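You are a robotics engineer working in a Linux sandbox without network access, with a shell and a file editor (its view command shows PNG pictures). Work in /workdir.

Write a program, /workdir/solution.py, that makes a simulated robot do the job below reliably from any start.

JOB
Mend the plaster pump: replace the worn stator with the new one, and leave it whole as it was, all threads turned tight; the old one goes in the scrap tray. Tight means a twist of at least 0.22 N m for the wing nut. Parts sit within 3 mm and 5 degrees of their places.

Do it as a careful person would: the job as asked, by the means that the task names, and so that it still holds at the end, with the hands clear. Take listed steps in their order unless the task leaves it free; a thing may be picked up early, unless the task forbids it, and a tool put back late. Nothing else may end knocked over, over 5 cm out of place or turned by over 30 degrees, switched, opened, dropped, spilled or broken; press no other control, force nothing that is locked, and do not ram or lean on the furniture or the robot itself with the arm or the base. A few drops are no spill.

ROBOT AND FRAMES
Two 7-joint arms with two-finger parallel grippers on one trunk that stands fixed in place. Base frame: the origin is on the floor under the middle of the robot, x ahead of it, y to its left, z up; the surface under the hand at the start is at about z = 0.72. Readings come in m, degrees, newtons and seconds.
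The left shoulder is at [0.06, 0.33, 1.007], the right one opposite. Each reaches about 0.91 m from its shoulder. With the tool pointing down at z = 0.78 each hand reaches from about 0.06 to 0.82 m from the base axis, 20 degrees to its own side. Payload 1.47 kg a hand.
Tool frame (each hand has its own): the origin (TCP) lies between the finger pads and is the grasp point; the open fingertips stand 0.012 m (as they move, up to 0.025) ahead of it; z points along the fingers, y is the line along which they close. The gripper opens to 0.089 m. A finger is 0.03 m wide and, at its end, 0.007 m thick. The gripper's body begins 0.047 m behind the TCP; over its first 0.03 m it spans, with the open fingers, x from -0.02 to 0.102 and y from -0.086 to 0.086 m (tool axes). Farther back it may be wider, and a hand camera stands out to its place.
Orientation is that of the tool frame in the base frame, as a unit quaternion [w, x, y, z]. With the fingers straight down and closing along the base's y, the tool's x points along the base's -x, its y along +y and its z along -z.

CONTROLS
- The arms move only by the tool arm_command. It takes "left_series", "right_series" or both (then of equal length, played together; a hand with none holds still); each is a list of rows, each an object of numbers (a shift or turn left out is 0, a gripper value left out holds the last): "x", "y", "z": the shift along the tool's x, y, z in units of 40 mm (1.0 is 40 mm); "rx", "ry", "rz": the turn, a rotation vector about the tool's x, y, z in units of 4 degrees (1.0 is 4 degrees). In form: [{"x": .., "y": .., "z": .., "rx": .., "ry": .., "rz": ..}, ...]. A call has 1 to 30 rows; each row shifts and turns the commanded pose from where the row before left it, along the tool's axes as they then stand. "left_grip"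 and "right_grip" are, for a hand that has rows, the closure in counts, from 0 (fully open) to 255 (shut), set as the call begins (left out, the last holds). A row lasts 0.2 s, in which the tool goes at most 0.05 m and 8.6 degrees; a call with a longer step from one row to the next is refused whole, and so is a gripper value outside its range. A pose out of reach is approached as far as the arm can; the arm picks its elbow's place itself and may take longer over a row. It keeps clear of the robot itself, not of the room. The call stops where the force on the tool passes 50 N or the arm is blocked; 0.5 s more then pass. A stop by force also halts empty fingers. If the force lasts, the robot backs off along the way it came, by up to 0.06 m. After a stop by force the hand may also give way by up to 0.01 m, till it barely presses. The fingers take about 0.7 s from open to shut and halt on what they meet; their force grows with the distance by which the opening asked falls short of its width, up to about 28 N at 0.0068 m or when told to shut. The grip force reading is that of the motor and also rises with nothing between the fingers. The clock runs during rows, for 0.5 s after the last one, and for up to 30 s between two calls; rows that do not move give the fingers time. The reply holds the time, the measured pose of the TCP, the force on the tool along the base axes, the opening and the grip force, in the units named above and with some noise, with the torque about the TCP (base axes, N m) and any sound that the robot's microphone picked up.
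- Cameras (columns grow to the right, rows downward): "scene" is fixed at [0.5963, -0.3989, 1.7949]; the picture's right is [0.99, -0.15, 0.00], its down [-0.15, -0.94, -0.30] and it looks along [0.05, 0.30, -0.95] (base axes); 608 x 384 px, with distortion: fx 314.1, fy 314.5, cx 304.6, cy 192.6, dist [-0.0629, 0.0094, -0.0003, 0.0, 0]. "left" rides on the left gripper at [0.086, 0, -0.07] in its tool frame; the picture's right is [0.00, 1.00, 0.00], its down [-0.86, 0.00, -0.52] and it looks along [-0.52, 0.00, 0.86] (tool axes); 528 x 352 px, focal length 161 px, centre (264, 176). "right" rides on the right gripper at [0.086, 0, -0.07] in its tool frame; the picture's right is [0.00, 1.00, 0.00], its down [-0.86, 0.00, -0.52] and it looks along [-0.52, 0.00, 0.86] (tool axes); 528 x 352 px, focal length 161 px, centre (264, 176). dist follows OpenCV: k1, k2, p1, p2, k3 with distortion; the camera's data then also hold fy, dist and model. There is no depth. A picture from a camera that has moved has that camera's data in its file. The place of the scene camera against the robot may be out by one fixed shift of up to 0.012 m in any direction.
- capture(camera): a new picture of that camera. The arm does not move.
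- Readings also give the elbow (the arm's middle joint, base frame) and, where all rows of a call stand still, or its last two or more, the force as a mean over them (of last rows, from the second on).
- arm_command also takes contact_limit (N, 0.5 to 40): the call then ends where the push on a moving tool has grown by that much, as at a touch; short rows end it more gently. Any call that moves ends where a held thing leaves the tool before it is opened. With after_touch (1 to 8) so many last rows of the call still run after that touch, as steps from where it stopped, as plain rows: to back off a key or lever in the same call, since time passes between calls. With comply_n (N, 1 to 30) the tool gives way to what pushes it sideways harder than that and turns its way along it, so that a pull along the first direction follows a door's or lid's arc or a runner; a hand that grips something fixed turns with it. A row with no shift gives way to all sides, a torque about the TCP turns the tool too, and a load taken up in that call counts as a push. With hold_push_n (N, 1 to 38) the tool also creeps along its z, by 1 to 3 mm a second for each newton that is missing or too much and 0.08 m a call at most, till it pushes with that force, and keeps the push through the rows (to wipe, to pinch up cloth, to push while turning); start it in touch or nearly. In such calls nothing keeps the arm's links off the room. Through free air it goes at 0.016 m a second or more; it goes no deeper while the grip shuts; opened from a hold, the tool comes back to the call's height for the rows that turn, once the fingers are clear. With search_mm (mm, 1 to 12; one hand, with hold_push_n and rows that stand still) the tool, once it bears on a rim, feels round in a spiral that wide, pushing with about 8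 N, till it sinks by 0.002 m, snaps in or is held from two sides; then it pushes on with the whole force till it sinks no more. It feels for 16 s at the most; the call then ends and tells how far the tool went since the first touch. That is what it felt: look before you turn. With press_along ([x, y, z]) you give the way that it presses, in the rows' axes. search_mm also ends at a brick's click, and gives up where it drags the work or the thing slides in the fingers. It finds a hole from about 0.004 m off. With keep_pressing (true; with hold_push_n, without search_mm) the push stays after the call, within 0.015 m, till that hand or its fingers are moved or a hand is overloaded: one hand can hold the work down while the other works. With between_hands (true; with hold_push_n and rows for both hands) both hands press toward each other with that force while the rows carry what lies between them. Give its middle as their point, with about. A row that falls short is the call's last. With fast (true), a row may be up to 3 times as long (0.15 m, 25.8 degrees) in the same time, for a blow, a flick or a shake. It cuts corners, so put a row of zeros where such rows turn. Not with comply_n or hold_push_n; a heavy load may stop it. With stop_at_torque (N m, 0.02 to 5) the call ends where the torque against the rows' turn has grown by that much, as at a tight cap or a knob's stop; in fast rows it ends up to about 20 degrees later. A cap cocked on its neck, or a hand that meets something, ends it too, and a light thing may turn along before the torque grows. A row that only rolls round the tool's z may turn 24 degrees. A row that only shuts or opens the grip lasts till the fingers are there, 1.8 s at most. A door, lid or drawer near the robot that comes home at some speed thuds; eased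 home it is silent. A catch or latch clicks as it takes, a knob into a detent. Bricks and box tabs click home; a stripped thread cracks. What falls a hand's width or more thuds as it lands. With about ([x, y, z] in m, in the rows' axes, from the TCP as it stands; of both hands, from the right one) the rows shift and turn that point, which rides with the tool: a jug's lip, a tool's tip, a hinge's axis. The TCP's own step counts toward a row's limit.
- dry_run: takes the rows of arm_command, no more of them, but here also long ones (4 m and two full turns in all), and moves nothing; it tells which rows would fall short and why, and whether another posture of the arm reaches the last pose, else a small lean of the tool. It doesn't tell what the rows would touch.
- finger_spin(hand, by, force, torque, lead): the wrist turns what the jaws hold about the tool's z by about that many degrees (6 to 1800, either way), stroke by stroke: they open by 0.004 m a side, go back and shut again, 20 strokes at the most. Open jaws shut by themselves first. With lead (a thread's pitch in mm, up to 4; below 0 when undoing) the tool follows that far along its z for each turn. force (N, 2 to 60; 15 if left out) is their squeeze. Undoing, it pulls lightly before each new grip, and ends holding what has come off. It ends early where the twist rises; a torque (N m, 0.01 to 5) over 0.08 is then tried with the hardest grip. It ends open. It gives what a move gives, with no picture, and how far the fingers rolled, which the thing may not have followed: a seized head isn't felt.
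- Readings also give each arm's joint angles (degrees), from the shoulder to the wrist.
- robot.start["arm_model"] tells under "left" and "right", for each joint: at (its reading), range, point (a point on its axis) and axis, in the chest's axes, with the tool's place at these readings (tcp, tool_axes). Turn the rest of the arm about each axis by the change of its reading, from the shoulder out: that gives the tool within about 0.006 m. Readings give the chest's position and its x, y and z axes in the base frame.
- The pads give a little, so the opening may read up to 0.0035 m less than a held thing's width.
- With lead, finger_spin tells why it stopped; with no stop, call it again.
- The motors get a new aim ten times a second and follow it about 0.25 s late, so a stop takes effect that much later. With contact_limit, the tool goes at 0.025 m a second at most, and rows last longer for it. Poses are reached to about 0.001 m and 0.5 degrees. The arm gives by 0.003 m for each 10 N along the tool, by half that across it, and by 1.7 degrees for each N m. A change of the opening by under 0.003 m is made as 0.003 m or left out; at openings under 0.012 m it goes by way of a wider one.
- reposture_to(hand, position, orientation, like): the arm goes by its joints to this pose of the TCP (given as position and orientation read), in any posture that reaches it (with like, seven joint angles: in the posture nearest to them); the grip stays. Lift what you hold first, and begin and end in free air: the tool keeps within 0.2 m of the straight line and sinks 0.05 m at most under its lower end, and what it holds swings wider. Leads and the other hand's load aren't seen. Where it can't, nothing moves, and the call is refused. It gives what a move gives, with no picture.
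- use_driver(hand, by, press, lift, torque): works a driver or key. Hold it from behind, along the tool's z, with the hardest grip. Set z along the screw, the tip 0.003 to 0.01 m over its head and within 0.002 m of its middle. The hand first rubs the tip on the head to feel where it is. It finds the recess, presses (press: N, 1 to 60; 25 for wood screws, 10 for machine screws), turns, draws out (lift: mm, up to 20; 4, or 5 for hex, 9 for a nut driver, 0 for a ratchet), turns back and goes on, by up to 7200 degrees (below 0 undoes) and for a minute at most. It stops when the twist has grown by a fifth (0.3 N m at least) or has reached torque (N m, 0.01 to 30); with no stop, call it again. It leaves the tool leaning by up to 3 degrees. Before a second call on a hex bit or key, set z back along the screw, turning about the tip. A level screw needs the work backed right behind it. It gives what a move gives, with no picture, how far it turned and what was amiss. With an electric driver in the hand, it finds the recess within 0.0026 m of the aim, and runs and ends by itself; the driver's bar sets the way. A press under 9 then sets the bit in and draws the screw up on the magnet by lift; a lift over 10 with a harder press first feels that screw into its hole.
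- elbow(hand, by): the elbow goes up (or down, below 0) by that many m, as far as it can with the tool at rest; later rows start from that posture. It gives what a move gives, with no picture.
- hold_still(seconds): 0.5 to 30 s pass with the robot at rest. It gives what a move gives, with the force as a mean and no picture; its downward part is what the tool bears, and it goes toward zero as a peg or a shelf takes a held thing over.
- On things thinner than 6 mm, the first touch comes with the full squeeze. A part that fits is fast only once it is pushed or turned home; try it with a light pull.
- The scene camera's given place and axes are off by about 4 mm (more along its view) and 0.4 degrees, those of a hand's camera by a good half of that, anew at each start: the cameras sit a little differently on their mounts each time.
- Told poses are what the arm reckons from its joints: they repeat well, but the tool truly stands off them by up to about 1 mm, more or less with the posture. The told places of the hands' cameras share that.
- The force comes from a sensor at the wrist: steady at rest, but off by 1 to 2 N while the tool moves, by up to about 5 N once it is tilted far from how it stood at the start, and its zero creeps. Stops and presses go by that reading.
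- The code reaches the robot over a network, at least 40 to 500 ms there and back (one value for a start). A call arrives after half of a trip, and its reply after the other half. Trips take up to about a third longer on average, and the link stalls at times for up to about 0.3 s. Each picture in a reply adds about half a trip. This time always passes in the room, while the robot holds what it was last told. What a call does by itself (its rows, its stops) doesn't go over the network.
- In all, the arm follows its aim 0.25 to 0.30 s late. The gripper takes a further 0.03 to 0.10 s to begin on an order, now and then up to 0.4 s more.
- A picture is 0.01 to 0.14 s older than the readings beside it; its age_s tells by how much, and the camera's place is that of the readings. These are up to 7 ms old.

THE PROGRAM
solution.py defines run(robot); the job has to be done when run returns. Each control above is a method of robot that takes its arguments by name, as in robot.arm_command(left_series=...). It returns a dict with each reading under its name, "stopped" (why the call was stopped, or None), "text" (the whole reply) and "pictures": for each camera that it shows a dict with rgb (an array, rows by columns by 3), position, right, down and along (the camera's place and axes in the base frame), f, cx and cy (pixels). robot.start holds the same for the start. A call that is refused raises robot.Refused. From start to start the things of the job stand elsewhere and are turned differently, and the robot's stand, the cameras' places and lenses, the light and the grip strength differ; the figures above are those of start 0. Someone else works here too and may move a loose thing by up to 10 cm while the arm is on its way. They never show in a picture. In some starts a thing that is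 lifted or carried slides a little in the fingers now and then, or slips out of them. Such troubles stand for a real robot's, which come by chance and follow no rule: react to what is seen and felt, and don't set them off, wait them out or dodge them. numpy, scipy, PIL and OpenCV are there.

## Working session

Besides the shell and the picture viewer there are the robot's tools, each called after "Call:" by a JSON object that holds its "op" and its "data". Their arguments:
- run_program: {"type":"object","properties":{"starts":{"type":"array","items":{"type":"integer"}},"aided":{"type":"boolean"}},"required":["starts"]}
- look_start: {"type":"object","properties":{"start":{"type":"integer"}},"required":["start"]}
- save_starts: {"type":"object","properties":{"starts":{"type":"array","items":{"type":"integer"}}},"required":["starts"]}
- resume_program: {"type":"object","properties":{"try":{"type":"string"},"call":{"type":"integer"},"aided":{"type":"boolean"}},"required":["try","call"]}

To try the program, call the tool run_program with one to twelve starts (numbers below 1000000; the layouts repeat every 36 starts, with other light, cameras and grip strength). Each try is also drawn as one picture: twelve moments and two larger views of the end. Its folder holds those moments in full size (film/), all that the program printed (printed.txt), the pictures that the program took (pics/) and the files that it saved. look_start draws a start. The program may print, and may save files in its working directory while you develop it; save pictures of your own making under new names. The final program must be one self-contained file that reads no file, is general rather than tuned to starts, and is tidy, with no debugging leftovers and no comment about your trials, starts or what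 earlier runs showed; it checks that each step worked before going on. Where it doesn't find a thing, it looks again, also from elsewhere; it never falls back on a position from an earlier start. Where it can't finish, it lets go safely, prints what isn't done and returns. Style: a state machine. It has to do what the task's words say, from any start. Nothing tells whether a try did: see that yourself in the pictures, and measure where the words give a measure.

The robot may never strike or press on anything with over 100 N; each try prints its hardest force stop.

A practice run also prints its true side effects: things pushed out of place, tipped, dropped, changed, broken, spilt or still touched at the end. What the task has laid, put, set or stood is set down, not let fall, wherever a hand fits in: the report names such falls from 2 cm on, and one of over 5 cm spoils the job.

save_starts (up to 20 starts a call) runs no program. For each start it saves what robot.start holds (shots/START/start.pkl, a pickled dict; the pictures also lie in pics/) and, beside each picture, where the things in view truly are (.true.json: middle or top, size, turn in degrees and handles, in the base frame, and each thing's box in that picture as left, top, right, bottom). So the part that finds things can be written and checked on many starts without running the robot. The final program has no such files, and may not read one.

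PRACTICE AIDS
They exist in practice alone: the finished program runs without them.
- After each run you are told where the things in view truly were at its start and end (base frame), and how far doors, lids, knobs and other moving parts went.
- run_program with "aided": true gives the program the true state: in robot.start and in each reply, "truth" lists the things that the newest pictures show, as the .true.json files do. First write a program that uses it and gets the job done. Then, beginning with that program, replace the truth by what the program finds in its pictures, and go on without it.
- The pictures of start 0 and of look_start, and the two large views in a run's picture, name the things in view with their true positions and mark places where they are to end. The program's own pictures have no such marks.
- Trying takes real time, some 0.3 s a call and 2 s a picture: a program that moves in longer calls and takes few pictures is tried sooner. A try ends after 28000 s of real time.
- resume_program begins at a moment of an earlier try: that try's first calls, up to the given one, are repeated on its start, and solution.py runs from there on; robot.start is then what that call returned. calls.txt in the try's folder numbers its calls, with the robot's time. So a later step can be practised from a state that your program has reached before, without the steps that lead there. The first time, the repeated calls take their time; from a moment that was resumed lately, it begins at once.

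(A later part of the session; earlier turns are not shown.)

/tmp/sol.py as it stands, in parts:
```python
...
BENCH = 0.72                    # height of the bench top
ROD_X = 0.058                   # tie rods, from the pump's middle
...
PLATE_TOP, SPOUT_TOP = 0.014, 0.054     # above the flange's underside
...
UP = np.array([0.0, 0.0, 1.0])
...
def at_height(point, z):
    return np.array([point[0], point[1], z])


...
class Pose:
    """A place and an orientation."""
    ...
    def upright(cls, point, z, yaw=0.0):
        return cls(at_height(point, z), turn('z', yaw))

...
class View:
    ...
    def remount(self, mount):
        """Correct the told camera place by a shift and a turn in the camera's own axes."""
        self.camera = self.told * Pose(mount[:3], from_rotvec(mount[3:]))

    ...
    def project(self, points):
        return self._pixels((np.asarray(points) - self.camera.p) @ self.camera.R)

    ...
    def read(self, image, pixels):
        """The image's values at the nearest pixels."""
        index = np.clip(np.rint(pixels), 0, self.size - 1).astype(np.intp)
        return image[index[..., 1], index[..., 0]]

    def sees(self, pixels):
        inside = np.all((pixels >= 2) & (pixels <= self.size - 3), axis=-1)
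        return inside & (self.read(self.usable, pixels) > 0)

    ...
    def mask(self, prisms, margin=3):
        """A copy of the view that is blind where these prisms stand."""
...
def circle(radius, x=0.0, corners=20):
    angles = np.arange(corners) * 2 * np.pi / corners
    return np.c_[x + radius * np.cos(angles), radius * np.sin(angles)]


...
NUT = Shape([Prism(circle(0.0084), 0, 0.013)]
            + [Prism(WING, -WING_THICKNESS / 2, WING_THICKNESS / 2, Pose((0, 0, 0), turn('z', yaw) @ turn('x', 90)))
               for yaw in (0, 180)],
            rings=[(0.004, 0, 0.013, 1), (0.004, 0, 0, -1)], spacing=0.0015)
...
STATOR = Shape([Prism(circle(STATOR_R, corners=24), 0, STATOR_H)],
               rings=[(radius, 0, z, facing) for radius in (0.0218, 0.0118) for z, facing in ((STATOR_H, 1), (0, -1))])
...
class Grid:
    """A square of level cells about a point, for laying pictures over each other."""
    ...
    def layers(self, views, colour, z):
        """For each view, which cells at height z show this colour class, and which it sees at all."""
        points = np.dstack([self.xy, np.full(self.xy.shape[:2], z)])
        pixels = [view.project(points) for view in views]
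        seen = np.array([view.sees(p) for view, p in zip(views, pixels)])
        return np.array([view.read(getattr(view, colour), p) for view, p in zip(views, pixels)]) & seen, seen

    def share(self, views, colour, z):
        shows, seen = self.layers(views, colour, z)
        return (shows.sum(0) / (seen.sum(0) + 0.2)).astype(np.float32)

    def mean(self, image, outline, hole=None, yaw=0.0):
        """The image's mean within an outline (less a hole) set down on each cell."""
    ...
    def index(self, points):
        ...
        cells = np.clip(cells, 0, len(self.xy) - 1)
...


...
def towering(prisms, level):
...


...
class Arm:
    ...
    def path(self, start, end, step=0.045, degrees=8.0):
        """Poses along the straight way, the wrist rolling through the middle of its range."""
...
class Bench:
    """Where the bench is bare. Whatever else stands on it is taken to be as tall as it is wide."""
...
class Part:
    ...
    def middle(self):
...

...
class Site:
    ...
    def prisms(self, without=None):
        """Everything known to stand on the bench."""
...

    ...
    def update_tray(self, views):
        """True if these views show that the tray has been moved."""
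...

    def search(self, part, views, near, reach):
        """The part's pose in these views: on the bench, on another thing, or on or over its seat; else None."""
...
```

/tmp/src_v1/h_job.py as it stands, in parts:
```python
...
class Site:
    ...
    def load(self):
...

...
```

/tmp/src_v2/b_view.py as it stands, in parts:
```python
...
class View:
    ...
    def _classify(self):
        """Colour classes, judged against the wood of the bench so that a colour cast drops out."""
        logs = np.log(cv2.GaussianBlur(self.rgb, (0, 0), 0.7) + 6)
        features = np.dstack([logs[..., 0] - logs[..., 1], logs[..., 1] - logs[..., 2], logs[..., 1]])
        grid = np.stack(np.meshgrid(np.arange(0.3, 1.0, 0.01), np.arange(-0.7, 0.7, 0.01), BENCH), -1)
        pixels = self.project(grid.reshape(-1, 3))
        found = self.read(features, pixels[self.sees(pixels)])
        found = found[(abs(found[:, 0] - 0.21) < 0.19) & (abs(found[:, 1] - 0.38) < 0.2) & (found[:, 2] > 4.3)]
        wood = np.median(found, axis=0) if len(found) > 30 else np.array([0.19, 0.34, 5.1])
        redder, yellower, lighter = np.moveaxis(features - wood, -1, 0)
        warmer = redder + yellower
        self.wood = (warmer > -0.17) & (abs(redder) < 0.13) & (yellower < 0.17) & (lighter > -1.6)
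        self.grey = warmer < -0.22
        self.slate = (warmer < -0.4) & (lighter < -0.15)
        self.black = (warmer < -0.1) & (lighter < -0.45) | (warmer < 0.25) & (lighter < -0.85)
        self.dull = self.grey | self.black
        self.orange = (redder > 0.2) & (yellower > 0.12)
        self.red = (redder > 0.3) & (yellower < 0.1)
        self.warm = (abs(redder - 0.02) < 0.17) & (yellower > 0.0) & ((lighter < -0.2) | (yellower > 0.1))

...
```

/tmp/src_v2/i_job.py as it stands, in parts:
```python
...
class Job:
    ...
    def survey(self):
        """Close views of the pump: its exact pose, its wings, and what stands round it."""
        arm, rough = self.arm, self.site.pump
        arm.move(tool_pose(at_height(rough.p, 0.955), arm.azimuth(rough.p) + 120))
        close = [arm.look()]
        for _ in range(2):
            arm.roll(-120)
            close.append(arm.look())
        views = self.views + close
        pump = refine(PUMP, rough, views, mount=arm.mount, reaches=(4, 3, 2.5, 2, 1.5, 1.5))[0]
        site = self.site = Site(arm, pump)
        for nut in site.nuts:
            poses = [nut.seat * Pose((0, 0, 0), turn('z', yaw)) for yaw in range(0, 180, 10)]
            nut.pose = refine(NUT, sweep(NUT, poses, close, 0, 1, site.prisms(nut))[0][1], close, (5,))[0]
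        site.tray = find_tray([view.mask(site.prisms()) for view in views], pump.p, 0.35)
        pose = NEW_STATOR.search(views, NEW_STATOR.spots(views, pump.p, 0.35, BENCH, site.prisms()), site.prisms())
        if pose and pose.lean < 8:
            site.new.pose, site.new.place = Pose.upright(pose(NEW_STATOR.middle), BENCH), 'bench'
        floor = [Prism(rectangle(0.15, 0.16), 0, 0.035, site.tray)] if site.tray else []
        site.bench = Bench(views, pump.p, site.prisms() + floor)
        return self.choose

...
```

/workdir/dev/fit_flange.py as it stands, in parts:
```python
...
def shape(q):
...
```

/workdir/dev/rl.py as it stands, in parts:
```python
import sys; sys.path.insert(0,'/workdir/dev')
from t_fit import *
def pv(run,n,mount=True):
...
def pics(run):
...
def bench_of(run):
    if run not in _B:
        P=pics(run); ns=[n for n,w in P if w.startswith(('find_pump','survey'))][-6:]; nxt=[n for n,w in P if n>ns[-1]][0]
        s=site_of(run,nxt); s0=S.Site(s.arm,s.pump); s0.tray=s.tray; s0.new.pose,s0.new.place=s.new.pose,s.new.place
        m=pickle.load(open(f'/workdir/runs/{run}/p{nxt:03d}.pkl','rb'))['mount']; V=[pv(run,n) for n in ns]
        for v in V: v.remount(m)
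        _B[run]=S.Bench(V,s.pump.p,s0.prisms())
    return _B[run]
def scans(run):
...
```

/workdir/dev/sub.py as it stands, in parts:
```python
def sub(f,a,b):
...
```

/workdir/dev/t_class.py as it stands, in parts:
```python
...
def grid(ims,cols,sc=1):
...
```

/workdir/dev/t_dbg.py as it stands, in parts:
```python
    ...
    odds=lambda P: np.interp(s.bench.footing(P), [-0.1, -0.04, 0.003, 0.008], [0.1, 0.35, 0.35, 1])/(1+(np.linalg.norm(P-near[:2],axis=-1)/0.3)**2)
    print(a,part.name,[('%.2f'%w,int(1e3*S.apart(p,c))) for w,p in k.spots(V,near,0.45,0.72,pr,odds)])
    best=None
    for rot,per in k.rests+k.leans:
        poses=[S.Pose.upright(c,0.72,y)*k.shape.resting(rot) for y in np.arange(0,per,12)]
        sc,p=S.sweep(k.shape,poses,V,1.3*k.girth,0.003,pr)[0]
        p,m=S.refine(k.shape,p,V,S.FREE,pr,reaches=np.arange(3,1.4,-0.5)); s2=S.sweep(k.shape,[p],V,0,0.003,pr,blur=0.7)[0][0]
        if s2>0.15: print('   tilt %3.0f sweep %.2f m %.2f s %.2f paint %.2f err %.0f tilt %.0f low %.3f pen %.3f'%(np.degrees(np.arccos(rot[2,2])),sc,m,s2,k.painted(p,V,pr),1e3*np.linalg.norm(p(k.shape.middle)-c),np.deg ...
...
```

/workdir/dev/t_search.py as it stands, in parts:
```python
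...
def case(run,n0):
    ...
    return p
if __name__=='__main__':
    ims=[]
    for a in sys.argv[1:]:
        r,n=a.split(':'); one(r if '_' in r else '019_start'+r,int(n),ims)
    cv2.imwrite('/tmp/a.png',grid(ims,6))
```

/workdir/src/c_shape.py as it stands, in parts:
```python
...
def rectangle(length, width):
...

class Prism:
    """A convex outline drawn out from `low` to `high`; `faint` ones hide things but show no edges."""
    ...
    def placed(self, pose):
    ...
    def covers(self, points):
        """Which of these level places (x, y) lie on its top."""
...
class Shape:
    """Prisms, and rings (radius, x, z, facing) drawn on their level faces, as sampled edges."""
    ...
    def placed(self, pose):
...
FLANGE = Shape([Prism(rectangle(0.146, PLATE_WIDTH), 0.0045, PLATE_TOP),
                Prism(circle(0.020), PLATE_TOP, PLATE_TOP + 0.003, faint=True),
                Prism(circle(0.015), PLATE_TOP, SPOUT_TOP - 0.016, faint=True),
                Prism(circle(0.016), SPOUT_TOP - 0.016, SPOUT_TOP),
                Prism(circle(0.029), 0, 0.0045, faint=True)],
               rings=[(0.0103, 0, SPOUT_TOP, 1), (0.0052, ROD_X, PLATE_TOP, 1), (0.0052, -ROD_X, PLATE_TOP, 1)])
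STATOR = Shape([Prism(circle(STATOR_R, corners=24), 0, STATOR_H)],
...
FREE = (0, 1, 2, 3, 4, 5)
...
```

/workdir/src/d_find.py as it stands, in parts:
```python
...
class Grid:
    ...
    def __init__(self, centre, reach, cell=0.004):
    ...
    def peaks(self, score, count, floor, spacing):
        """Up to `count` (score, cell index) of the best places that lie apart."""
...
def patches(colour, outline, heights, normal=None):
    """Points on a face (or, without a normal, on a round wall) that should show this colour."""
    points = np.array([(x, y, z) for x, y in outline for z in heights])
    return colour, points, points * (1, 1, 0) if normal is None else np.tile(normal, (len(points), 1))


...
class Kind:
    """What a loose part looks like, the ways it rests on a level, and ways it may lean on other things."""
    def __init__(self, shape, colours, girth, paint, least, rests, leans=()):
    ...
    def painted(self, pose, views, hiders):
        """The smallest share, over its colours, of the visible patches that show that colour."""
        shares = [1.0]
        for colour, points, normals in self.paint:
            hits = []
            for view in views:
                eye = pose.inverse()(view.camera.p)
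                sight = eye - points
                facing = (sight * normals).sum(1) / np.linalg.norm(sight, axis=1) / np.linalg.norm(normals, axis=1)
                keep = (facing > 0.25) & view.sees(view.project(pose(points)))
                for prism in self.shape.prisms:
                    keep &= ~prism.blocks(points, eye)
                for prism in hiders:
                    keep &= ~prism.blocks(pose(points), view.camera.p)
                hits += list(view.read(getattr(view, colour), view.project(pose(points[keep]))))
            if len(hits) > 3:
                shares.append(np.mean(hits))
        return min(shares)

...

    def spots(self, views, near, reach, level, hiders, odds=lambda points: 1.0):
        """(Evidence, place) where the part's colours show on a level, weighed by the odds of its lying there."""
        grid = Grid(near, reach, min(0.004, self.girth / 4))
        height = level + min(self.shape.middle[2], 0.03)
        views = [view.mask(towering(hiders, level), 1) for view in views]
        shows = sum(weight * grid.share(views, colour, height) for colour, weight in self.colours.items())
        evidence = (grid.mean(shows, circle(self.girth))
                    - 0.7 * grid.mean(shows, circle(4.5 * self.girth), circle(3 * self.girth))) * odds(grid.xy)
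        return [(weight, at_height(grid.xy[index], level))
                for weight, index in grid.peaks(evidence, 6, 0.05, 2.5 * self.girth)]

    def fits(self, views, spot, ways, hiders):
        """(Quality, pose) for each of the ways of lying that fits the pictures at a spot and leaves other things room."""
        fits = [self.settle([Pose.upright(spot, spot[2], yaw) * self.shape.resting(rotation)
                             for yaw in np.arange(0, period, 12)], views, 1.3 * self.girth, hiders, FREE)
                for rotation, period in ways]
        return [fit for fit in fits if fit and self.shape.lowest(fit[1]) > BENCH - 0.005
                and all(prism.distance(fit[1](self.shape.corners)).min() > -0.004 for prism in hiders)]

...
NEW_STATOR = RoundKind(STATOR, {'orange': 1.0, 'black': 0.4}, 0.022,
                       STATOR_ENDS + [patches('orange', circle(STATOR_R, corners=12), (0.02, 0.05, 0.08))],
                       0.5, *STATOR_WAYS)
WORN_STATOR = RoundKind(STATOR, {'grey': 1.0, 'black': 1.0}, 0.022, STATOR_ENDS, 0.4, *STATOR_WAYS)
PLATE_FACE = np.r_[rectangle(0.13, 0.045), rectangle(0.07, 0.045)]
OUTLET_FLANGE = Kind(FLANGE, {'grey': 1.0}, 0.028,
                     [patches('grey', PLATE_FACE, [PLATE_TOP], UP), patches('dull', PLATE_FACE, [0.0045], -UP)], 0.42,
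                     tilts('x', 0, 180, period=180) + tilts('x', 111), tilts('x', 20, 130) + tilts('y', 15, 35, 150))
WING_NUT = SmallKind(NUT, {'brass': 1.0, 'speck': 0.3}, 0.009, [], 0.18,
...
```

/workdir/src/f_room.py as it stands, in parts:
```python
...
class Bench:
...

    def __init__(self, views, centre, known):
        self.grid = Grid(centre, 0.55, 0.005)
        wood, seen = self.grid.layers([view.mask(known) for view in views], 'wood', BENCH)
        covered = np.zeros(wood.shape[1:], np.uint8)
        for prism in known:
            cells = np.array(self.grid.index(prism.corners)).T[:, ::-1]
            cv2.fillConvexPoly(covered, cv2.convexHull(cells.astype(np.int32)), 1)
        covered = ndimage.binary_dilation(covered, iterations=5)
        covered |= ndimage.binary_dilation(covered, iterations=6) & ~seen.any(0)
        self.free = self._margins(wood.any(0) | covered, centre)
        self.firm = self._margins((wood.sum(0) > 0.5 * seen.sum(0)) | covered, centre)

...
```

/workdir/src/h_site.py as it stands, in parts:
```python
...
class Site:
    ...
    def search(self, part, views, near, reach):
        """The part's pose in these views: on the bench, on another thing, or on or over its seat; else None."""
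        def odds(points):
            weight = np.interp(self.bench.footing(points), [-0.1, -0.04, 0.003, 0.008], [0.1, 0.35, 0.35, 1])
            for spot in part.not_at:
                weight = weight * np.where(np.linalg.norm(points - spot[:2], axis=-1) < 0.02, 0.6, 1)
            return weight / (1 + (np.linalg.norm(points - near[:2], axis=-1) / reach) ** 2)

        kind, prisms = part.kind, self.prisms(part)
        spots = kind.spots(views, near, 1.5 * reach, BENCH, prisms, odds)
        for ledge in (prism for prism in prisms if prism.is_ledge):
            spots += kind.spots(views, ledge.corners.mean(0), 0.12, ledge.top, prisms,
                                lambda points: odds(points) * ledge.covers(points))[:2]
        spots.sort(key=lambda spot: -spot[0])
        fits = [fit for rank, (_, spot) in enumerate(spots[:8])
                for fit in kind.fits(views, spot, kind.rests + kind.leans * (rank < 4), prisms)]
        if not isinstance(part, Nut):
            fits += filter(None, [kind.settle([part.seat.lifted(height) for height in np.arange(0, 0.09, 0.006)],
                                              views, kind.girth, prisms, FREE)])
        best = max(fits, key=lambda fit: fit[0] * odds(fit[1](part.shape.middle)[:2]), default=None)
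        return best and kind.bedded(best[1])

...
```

View /tmp/a.png

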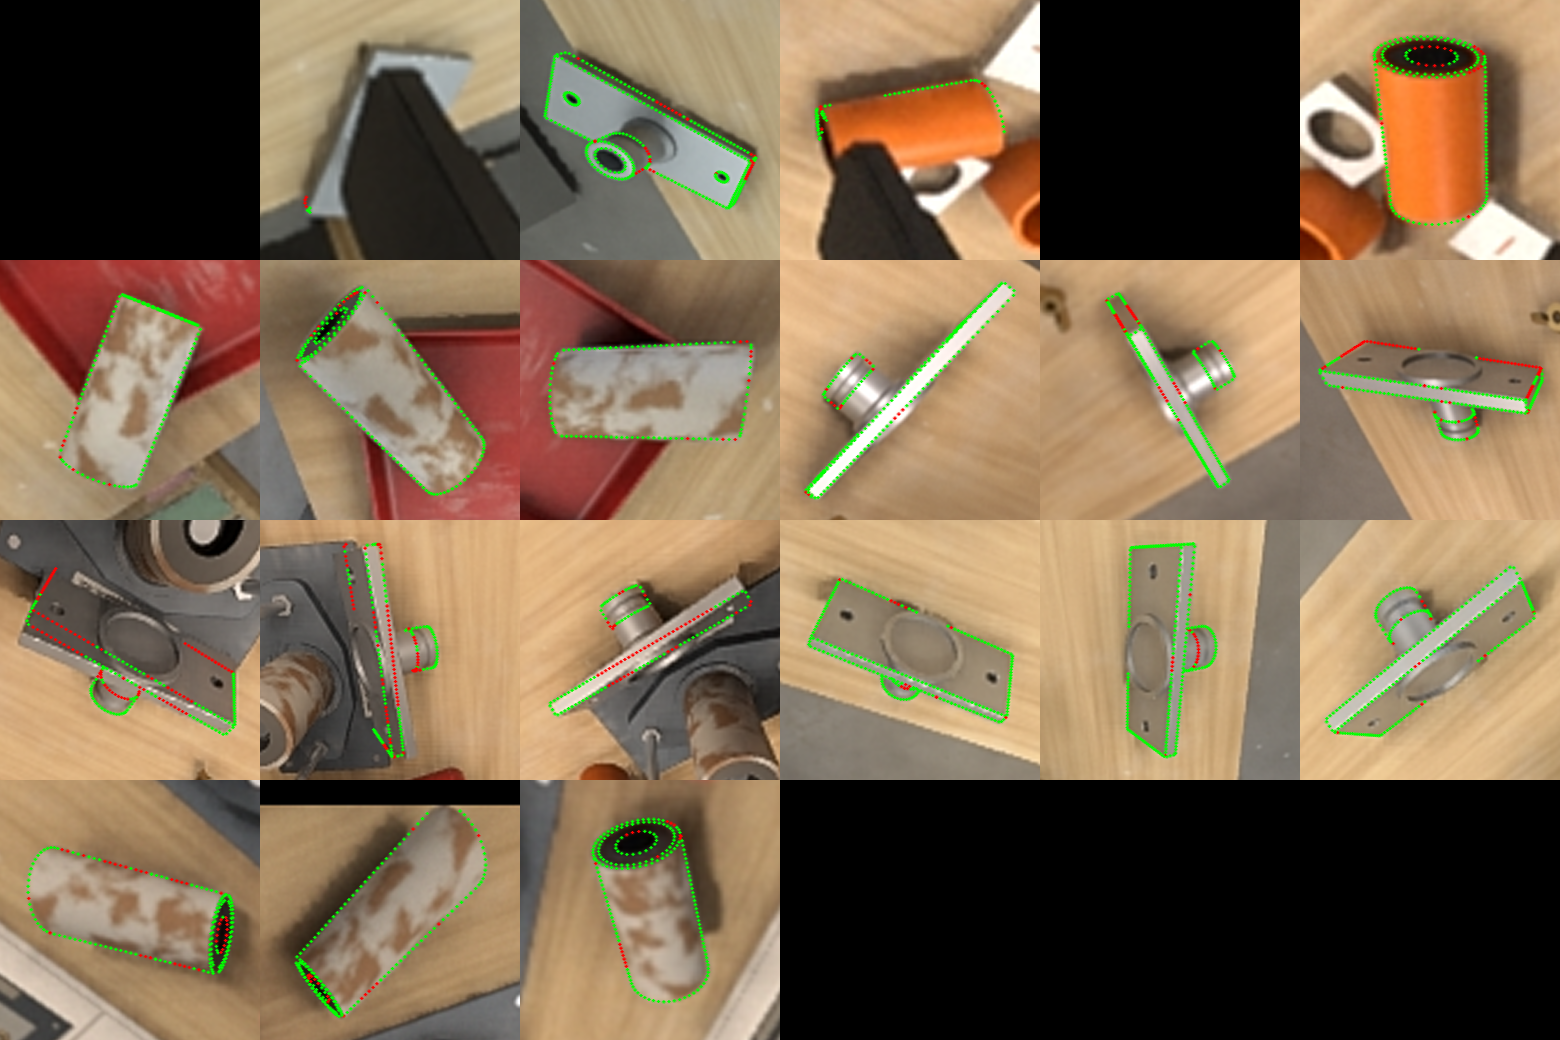

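```bash
cd /workdir; cat > dev/t_ev.py <<'E'
from t_search import *
def survey_views(run):
    P=pics(run); ns=[n for n,w in P if w.startswith(('find_pump','survey'))][-6:]; nxt=[n for n,w in P if n>ns[-1]][0]
    m=pickle.load(open(f'/workdir/runs/{run}/p{nxt:03d}.pkl','rb'))['mount']; V=[pv(run,n) for n in ns]
    for v in V: v.remount(m)
    return V
if __name__=='__main__':
  ims=[]
  for a in sys.argv[1:]:
    r,n=a.split(':'); run=r if '_' in r else '019_start'+r; ns,s,part,V,T=case(run,int(n)); k=part.kind; c=np.array(list(T)[0]); s.update_tray(V)
    near=np.mean([v.camera.p for v in V],0); pr=s.prisms(part); g=S.Grid(near,0.45,0.004); h=0.72+min(k.shape.middle[2],0.025)
    W=[v.mask(S.towering(pr,0.72),1) for v in V]
    shows=sum(w*g.share(W,col,h) for col,w in k.colours.items())
    V0=survey_views(run); w0,s0=g.layers(V0,'wood',h); w1,s1=g.layers(W,'wood',h)
    nov=w0.any(0)*((s1&~w1).sum(0)/(s1.sum(0)+0.5))**2
    pts=np.dstack([g.xy,np.full(g.xy.shape[:2],h)]); L=[(v.read(v.rgb,v.project(pts)),v.sees(v.project(pts))) for v in W]
    orth=sum(a*b[...,None] for a,b in L)/(sum(b for a,b in L)[...,None]+1e-6)
    for im in (orth[...,::-1],np.dstack([shows*200]*3),np.dstack([nov*255]*3)):
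        im=np.clip(im,0,255).astype(np.uint8).copy(); i=g.index(c); cv2.circle(im,(int(i[1]),int(i[0])),14,(0,255,0),1); ims.append(cv2.resize(im[::-1,::-1],(260,260)))
  cv2.imwrite('/tmp/a.png',grid(ims,6))
E
cd dev; python3 t_ev.py 10:194 11:237 12:111 13:202 14:97 15:286 16:110 16:200
```

```text
(no output)
```

View /tmp/a.png

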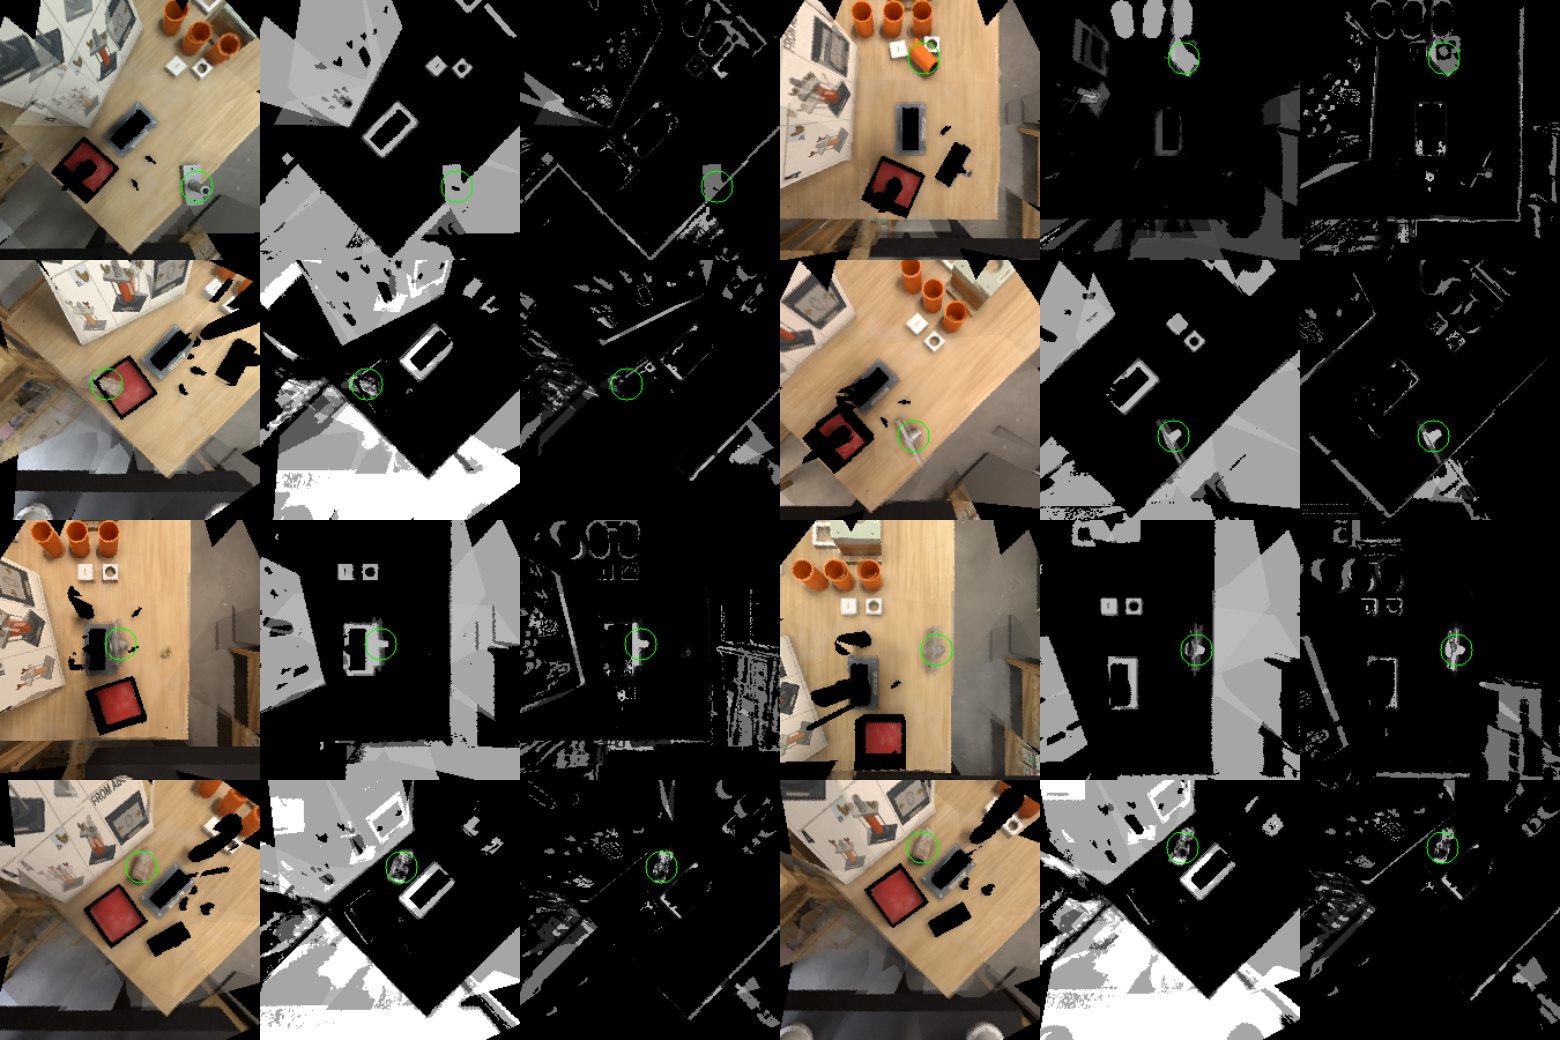

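```bash
cd /workdir; python3 - <<'E'
import sys; sys.path.insert(0,'/workdir/dev')
from sub import sub
sub('d_find.py','''    def spots(self, views, near, reach, level, hiders, odds=lambda points: 1.0):
        """(Evidence, place) where the part's colours show on a level, weighed by the odds of its lying there."""
        grid = Grid(near, reach, min(0.004, self.girth / 4))
        height = level + min(self.shape.middle[2], 0.03)
        views = [view.mask(towering(hiders, level), 1) for view in views]
        shows = sum(weight * grid.share(views, colour, height) for colour, weight in self.colours.items())
        evidence = (grid.mean(shows, circle(self.girth))
                    - 0.7 * grid.mean(shows, circle(4.5 * self.girth), circle(3 * self.girth))) * odds(grid.xy)
        return [(weight, at_height(grid.xy[index], level))
                for weight, index in grid.peaks(evidence, 6, 0.05, 2.5 * self.girth)]
''','''    def spots(self, views, earlier, grid, level, hiders, odds=1.0):
        """(Evidence, place) where the part's colours show on a level, and did not in the earlier views."""
        def shows(views):
            views = [view.mask(towering(hiders, level), 1) for view in views]
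            return sum(weight * grid.share(views, colour, height) for colour, weight in self.colours.items())

        height = level + min(self.shape.middle[2], 0.025)
        fresh = np.maximum(shows(views) - shows(earlier), 0) if earlier else shows(views)
        evidence = (grid.mean(fresh, circle(self.girth))
                    - 0.7 * grid.mean(fresh, circle(4.5 * self.girth), circle(3 * self.girth))) * odds
        return [(weight, at_height(grid.xy[index], level))
                for weight, index in grid.peaks(evidence, 6, 0.04, 2 * self.girth)]

    def grid(self, centre, reach):
        return Grid(centre, reach, min(0.004, self.girth / 4))
''')
sub('d_find.py','''views, 1.3 * self.girth, hiders, FREE)
                for rotation''','''views, 1.3 * self.girth, hiders, FREE,
                            blur=1.5 if self.girth < 0.025 else 2.5)
                for rotation''')
sub('d_find.py','''PLATE_FACE = np.r_[rectangle(0.13, 0.045), rectangle(0.07, 0.045)]
OUTLET_FLANGE = Kind(FLANGE, {'grey': 1.0}, 0.028,
                     [patches('grey', PLATE_FACE, [PLATE_TOP], UP), patches('dull', PLATE_FACE, [0.0045], -UP)], 0.42,
''','''OUTLET_FLANGE = Kind(FLANGE, {'grey': 1.0}, 0.028,
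                     [patches('grey', np.r_[rectangle(0.13, 0.045), rectangle(0.07, 0.045)], [PLATE_TOP], UP)], 0.38,
''')
sub('d_find.py','''                keep = (facing > 0.25) & view.sees(view.project(pose(points)))
''','''                keep = (facing > 0.35) & (normals @ pose.R[2] > -0.2) & view.sees(view.project(pose(points)))
''')
sub('d_find.py','''    return colour, points, points * (1, 1, 0) if normal is None else np.tile(normal, (len(points), 1))
''','''    normals = points * (1, 1, 0) if normal is None else np.tile(normal, (len(points), 1))
    return colour, points, normals / np.linalg.norm(normals, axis=1, keepdims=True)
''')
sub('d_find.py',''' / np.linalg.norm(sight, axis=1) / np.linalg.norm(normals, axis=1)''',''' / np.linalg.norm(sight, axis=1)''')
sub('c_shape.py','''               rings=[(0.0103, 0, SPOUT_TOP, 1), (0.0052, ROD_X, PLATE_TOP, 1), (0.0052, -ROD_X, PLATE_TOP, 1)])''',
'''               rings=[(0.0103, 0, SPOUT_TOP, 1), (0.027, 0, 0, -1)]
               + [(0.0052, x, z, facing) for x in (-ROD_X, ROD_X) for z, facing in ((PLATE_TOP, 1), (0.0045, -1))])''')
sub('h_site.py','''        spots = kind.spots(views, near, 1.5 * reach, BENCH, prisms, odds)
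        for ledge in (prism for prism in prisms if prism.is_ledge):
            spots += kind.spots(views, ledge.corners.mean(0), 0.12, ledge.top, prisms,
                                lambda points: odds(points) * ledge.covers(points))[:2]
        spots.sort(key=lambda spot: -spot[0])
        fits = [fit for rank, (_, spot) in enumerate(spots[:8])
                for fit in kind.fits(views, spot, kind.rests + kind.leans * (rank < 4), prisms)]
''','''        grid = kind.grid(near, 1.5 * reach)
        spots = kind.spots(views, self.bench.views, grid, BENCH, prisms, odds(grid.xy))
        for ledge in (prism for prism in prisms if prism.is_ledge):
            grid = kind.grid(ledge.corners.mean(0), 0.15)
            spots += kind.spots(views, self.bench.views, grid, ledge.top, prisms, odds(grid.xy) * ledge.covers(grid.xy))
        spots.sort(key=lambda spot: -spot[0])
        fits = [fit for rank, (_, spot) in enumerate(spots[:6])
                for fit in kind.fits(views, spot, kind.rests + kind.leans * (rank < 3), prisms)]
''')
sub('f_room.py','''    def __init__(self, views, centre, known):
        self.grid = Grid(centre, 0.55, 0.005)
''','''    def __init__(self, views, centre, known, loose):
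        self.views = [view.mask(loose) for view in views]       # how it looks without the loose parts
        self.grid = Grid(centre, 0.55, 0.005)
''')
s=open('/workdir/dev/rl.py').read().replace("s0.prisms())","s0.prisms(),s0.new.shape.placed(s0.new.pose)+[q for n in s0.nuts for q in S.Shape([S.Prism(S.circle(0.02),0,0.023)]).placed(n.seat)])"); open('/workdir/dev/rl.py','w').write(s)
s=open('/workdir/dev/t_dbg.py').read().replace("k.spots(V,near,0.45,0.72,pr,odds)","k.spots(V,s.bench.views,k.grid(near,0.45),0.72,pr,odds(k.grid(near,0.45).xy))").replace("0.003,pr)[0]","0.003,pr,bl)[0]").replace("np.arange(3,","np.arange(2*bl,").replace("best=None","best=None; bl=1.5 if k.girth<0.025 else 2.5"); open('/workdir/dev/t_dbg.py','w').write(s)
E
cd dev; python3 t_dbg.py 10:194 11:237 12:111 13:202 14:97 15:286 16:110 | grep -v "m 0.[1-5]"
cat > /tmp/q.py <<'E'
import sys; sys.path.insert(0,'/workdir/dev')
from t_search import *
ns,s,part,V,T=case('019_start11',237); v=V[2]; c=np.array(list(T)[0]); px=v.project(c).astype(int)
print(v.rgb[px[1]-24:px[1]-14:2,px[0]-10:px[0]+12:4].astype(int)); print(v.rgb[100,200],v.black[px[1]-24:px[1]-14:2,px[0]-10:px[0]+12:4])
E
python3 /tmp/q.py
```

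```text
10:194 flange [('0.46', 47), ('0.28', 22), ('0.26', 413), ('0.10', 35), ('0.09', 588), ('0.08', 372)]
   tilt   0 sweep 0.32 m 0.90 s 0.60 paint 1.00 err 2 tilt 0 low 0.718 pen 0.099
11:237 new stator [('0.49', 20), ('0.41', 34), ('0.17', 68), ('0.16', 43), ('0.12', 64), ('0.12', 277)]
   tilt  90 sweep 0.49 m 0.89 s 0.72 paint 0.25 err 3 tilt 88 low 0.719 pen 0.094
   tilt  74 sweep 0.42 m 0.68 s 0.67 paint 1.00 err 4 tilt 72 low 0.701 pen 0.101
12:111 worn stator [('0.51', 12), ('0.36', 256), ('0.35', 46), ('0.25', 222), ('0.24', 339), ('0.22', 489)]
   tilt  58 sweep 0.34 m 0.82 s 0.56 paint 1.00 err 2 tilt 65 low 0.724 pen -0.000
   tilt  74 sweep 0.42 m 0.91 s 0.69 paint 1.00 err 1 tilt 69 low 0.724 pen 0.000
13:202 flange [('0.48', 3), ('0.15', 314), ('0.14', 56), ('0.14', 59), ('0.13', 358), ('0.07', 322)]
   tilt 111 sweep 0.22 m 0.81 s 0.47 paint 1.00 err 3 tilt 112 low 0.721 pen 0.030
   tilt 130 sweep 0.14 m 0.70 s 0.46 paint 1.00 err 3 tilt 113 low 0.720 pen 0.029
14:97 flange [('0.54', 5), ('0.38', 61), ('0.22', 52), ('0.10', 233), ('0.09', 250), ('0.08', 371)]
   tilt 111 sweep 0.23 m 0.69 s 0.39 paint 1.00 err 2 tilt 117 low 0.719 pen -0.003
   tilt 130 sweep 0.21 m 0.87 s 0.42 paint 1.00 err 2 tilt 122 low 0.720 pen 0.000
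15:286 flange [('0.49', 6), ('0.19', 55), ('0.17', 57), ('0.12', 507), ('0.11', 470), ('0.11', 230)]
   tilt 111 sweep 0.18 m 0.91 s 0.43 paint 1.00 err 2 tilt 111 low 0.720 pen 0.095
16:110 worn stator [('0.52', 460), ('0.41', 41), ('0.40', 364), ('0.38', 505), ('0.37', 17), ('0.30', 316)]
   tilt  90 sweep 0.41 m 0.86 s 0.64 paint 1.00 err 1 tilt 91 low 0.720 pen 0.022
[[[ 81  40  20]
  [ 42  23  13]
  [ 36  19  10]
  [ 32  16   6]
  [ 66  38  25]
  [141 104  80]]

 [[ 41  31  25]
  [ 17  12   7]
  [ 16  11  10]
  [ 15  13  12]
  [ 28  22  16]
  [ 59  24   9]]

 [[ 38  30  24]
  [ 14  12   8]
  [ 14  12  10]
  [ 18  15  15]
  [ 20  16  12]
  [ 40  18   6]]

 [[ 61  25   7]
  [ 42  27  21]
  [ 26  16  13]
  [ 30  23  18]
  [ 41  25  18]
  [ 82  30   6]]

 [[194  99  43]
  [126  56  21]
  [100  43  15]
  [100  44  17]
  [121  53  17]
  [175  81  30]]]
[216. 179. 131.] [[False False False False  True False]
 [ True  True  True  True  True False]
 [ True  True  True  True  True False]
 [False False  True  True False False]
 [False False False False False False]]
```

```bash
cd /workdir; python3 - <<'E'
import sys; sys.path.insert(0,'/workdir/dev')
from sub import sub
sub('b_view.py','''(warmer < 0.25) & (lighter < -0.85)''','''(warmer < 0.25) & (lighter < -0.85) | (lighter < -1.7)''')
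sub('d_find.py','''{'grey': 1.0, 'black': 1.0}''','''{'dull': 1.0}''')
sub('i_job.py','''        pose = NEW_STATOR.search(views, NEW_STATOR.spots(views, pump.p, 0.35, BENCH, site.prisms()), site.prisms())
        if pose and pose.lean < 8:
            site.new.pose, site.new.place = Pose.upright(pose(NEW_STATOR.middle), BENCH), 'bench'
        floor = [Prism(rectangle(0.15, 0.16), 0, 0.035, site.tray)] if site.tray else []
        site.bench = Bench(views, pump.p, site.prisms() + floor)
''','''        spots = NEW_STATOR.spots(views, [], NEW_STATOR.grid(pump.p, 0.35), BENCH, site.prisms())
        fits = [fit for _, spot in spots for fit in NEW_STATOR.fits(views, spot, NEW_STATOR.rests[:1], site.prisms())]
        loose = [prism for nut in site.nuts for prism in NUT.placed(nut.pose)]
        if fits:
            site.new.pose = Pose.upright(max(fits, key=lambda fit: fit[0])[1](STATOR.middle), BENCH)
            site.new.place = 'bench'
            loose += STATOR.placed(site.new.pose)
        site.bench = Bench(views, pump.p, site.prisms(), loose)
''')
E
python3 dev/t_search.py 10:194 11:237 12:111 13:202 14:97 15:286 16:110 17:84
```

```text
019_start10 199 flange [ 0.66 -0.21] [([0.46, -0.441, 0.747], 0)] -> [ 0.46  -0.442  0.747] m0.68 s0.54 p1.00 tilt0 err1  22s
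019_start11 242 new stator [0.61 0.32] [([0.859, 0.27, 0.744], 90)] -> [0.856 0.271 0.745] m0.85 s0.71 p0.50 tilt90 err3  9s
019_start12 116 worn stator [ 0.52 -0.  ] [([0.539, 0.078, 0.766], 67)] -> [0.539 0.078 0.765] m0.92 s0.68 p1.00 tilt69 err1 tray moved 18 11s
019_start13 207 flange [ 0.65 -0.28] [([0.488, -0.296, 0.744], 111)] -> [ 0.489 -0.295  0.745] m0.77 s0.45 p1.00 tilt111 err2  23s
019_start14 102 flange [0.56 0.3 ] [([0.582, 0.336, 0.747], 122)] -> [0.58  0.337 0.748] m0.87 s0.42 p1.00 tilt122 err2  28s
019_start15 291 flange [0.69 0.24] [([0.689, 0.151, 0.744], 111)] -> [0.689 0.153 0.745] m0.91 s0.43 p1.00 tilt111 err2  28s
019_start16 115 worn stator [ 0.59 -0.07] [([0.733, -0.115, 0.745], 90)] -> none  10s
019_start17 89 wing nut [ 0.63 -0.16] [([0.604, -0.322, 0.731], 0), ([0.66, -0.208, 0.907], 0)] -> [ 0.66  -0.207  0.907] m0.85 s0.40 p1.14 tilt0 err1  13s
```

```bash
cd /workdir; cat > /tmp/q.py <<'E'
import sys; sys.path.insert(0,'/workdir/dev')
from t_search import *
# list distinct (run, part, truth) scans
for run in [d.split('/')[-1] for d in sorted(glob.glob('/workdir/runs/01[789]*'))]:
    seen={}
    for ns in scans(run):
        r=pickle.load(open(f'/workdir/runs/{run}/p{ns[0]:03d}.pkl','rb'))
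        if not r.get('site') or 'find' not in r['who']: continue
        idx=[i for i,p in enumerate(r['site']['parts']) if p[0]=='astray']
        if not idx: continue
        name=['wing nut','wing nut','outlet flange','worn stator','new stator'][idx[0]]
        T=[]
        for n in ns: T+=[(tuple(np.round(t['centre'],2)),t['tilt']) for t in pickle.load(open(f'/workdir/runs/{run}/p{n:03d}.pkl','rb'))['truth'] if t['name']==name]
        T=tuple(sorted(set(T),key=lambda t:-t[1]))
        seen.setdefault((name,T),[]).append(ns[0])
    for k,v in seen.items(): print(run,k[0],[(tuple(float(x) for x in a),b) for a,b in k[1]],v[:8],len(v))
E
python3 /tmp/q.py
```

```text
018_start1 new stator [((0.74, -0.18, 0.77), 0)] [142] 1
018_start5 wing nut [((0.56, -0.21, 0.73), 0), ((0.46, -0.16, 0.73), 0)] [217, 226, 237, 246] 4
018_start8 worn stator [((0.56, 0.42, 0.8), 0)] [119] 1
018_start8 wing nut [((0.66, 0.29, 0.73), 0), ((0.56, 0.29, 0.73), 0)] [201, 210, 219, 228, 237, 246] 6
019_start10 new stator [((0.79, -0.39, 0.74), 90)] [129, 136, 143, 150] 4
019_start10 outlet flange [((0.46, -0.44, 0.75), 0)] [199, 206] 2
019_start11 wing nut [((0.46, 0.23, 0.73), 90), ((0.61, 0.19, 0.73), 0)] [84, 96, 108, 115, 122, 129, 136, 143] 11
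019_start11 wing nut [((0.49, 0.17, 0.73), 90), ((0.61, 0.19, 0.73), 0)] [194] 1
019_start11 new stator [((0.86, 0.27, 0.74), 90)] [242, 249, 256, 263, 270, 277, 284, 291] 114
019_start12 wing nut [((0.7, -0.18, 0.87), 0), ((0.52, -0.19, 0.73), 0)] [49] 1
019_start12 worn stator [((0.54, 0.08, 0.77), 67)] [116, 123, 130, 137, 144, 151, 158, 165] 143
019_start13 wing nut [((0.56, -0.22, 0.73), 90), ((0.61, -0.26, 0.73), 0)] [86, 93, 100, 112, 119, 126] 6
019_start13 outlet flange [((0.49, -0.3, 0.74), 111)] [207, 214, 221, 228, 235, 242, 249, 258] 119
019_start14 wing nut [((0.7, 0.28, 0.73), 0), ((0.56, 0.29, 0.73), 0)] [85] 1
019_start14 outlet flange [((0.58, 0.34, 0.75), 122)] [102, 109, 116, 123, 130, 137, 144, 153] 126
019_start15 wing nut [((0.55, 0.49, 0.73), 180), ((0.57, 0.29, 0.73), 0)] [85, 96, 103, 112, 119, 126, 133, 140] 26
019_start15 outlet flange [((0.69, 0.15, 0.74), 111)] [291, 298, 305, 312, 319, 326, 333, 342] 84
019_start16 wing nut [((0.7, -0.25, 0.87), 0), ((0.61, -0.27, 0.73), 0)] [49] 1
019_start16 worn stator [((0.73, -0.12, 0.74), 90)] [115, 122, 129, 136, 143, 150, 157, 164] 15
019_start16 worn stator [((0.56, -0.01, 0.75), 90)] [251, 258, 269] 3
019_start16 worn stator [((0.56, -0.0, 0.75), 90)] [294] 1
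019_start16 worn stator [((0.55, -0.0, 0.75), 90)] [319, 344, 369] 3
019_start17 wing nut [((0.6, -0.32, 0.73), 0), ((0.7, -0.25, 0.87), 0)] [49] 1
019_start17 wing nut [((0.6, -0.32, 0.73), 0), ((0.66, -0.21, 0.91), 0)] [89, 96, 103, 112, 121, 128, 135, 142] 90
```

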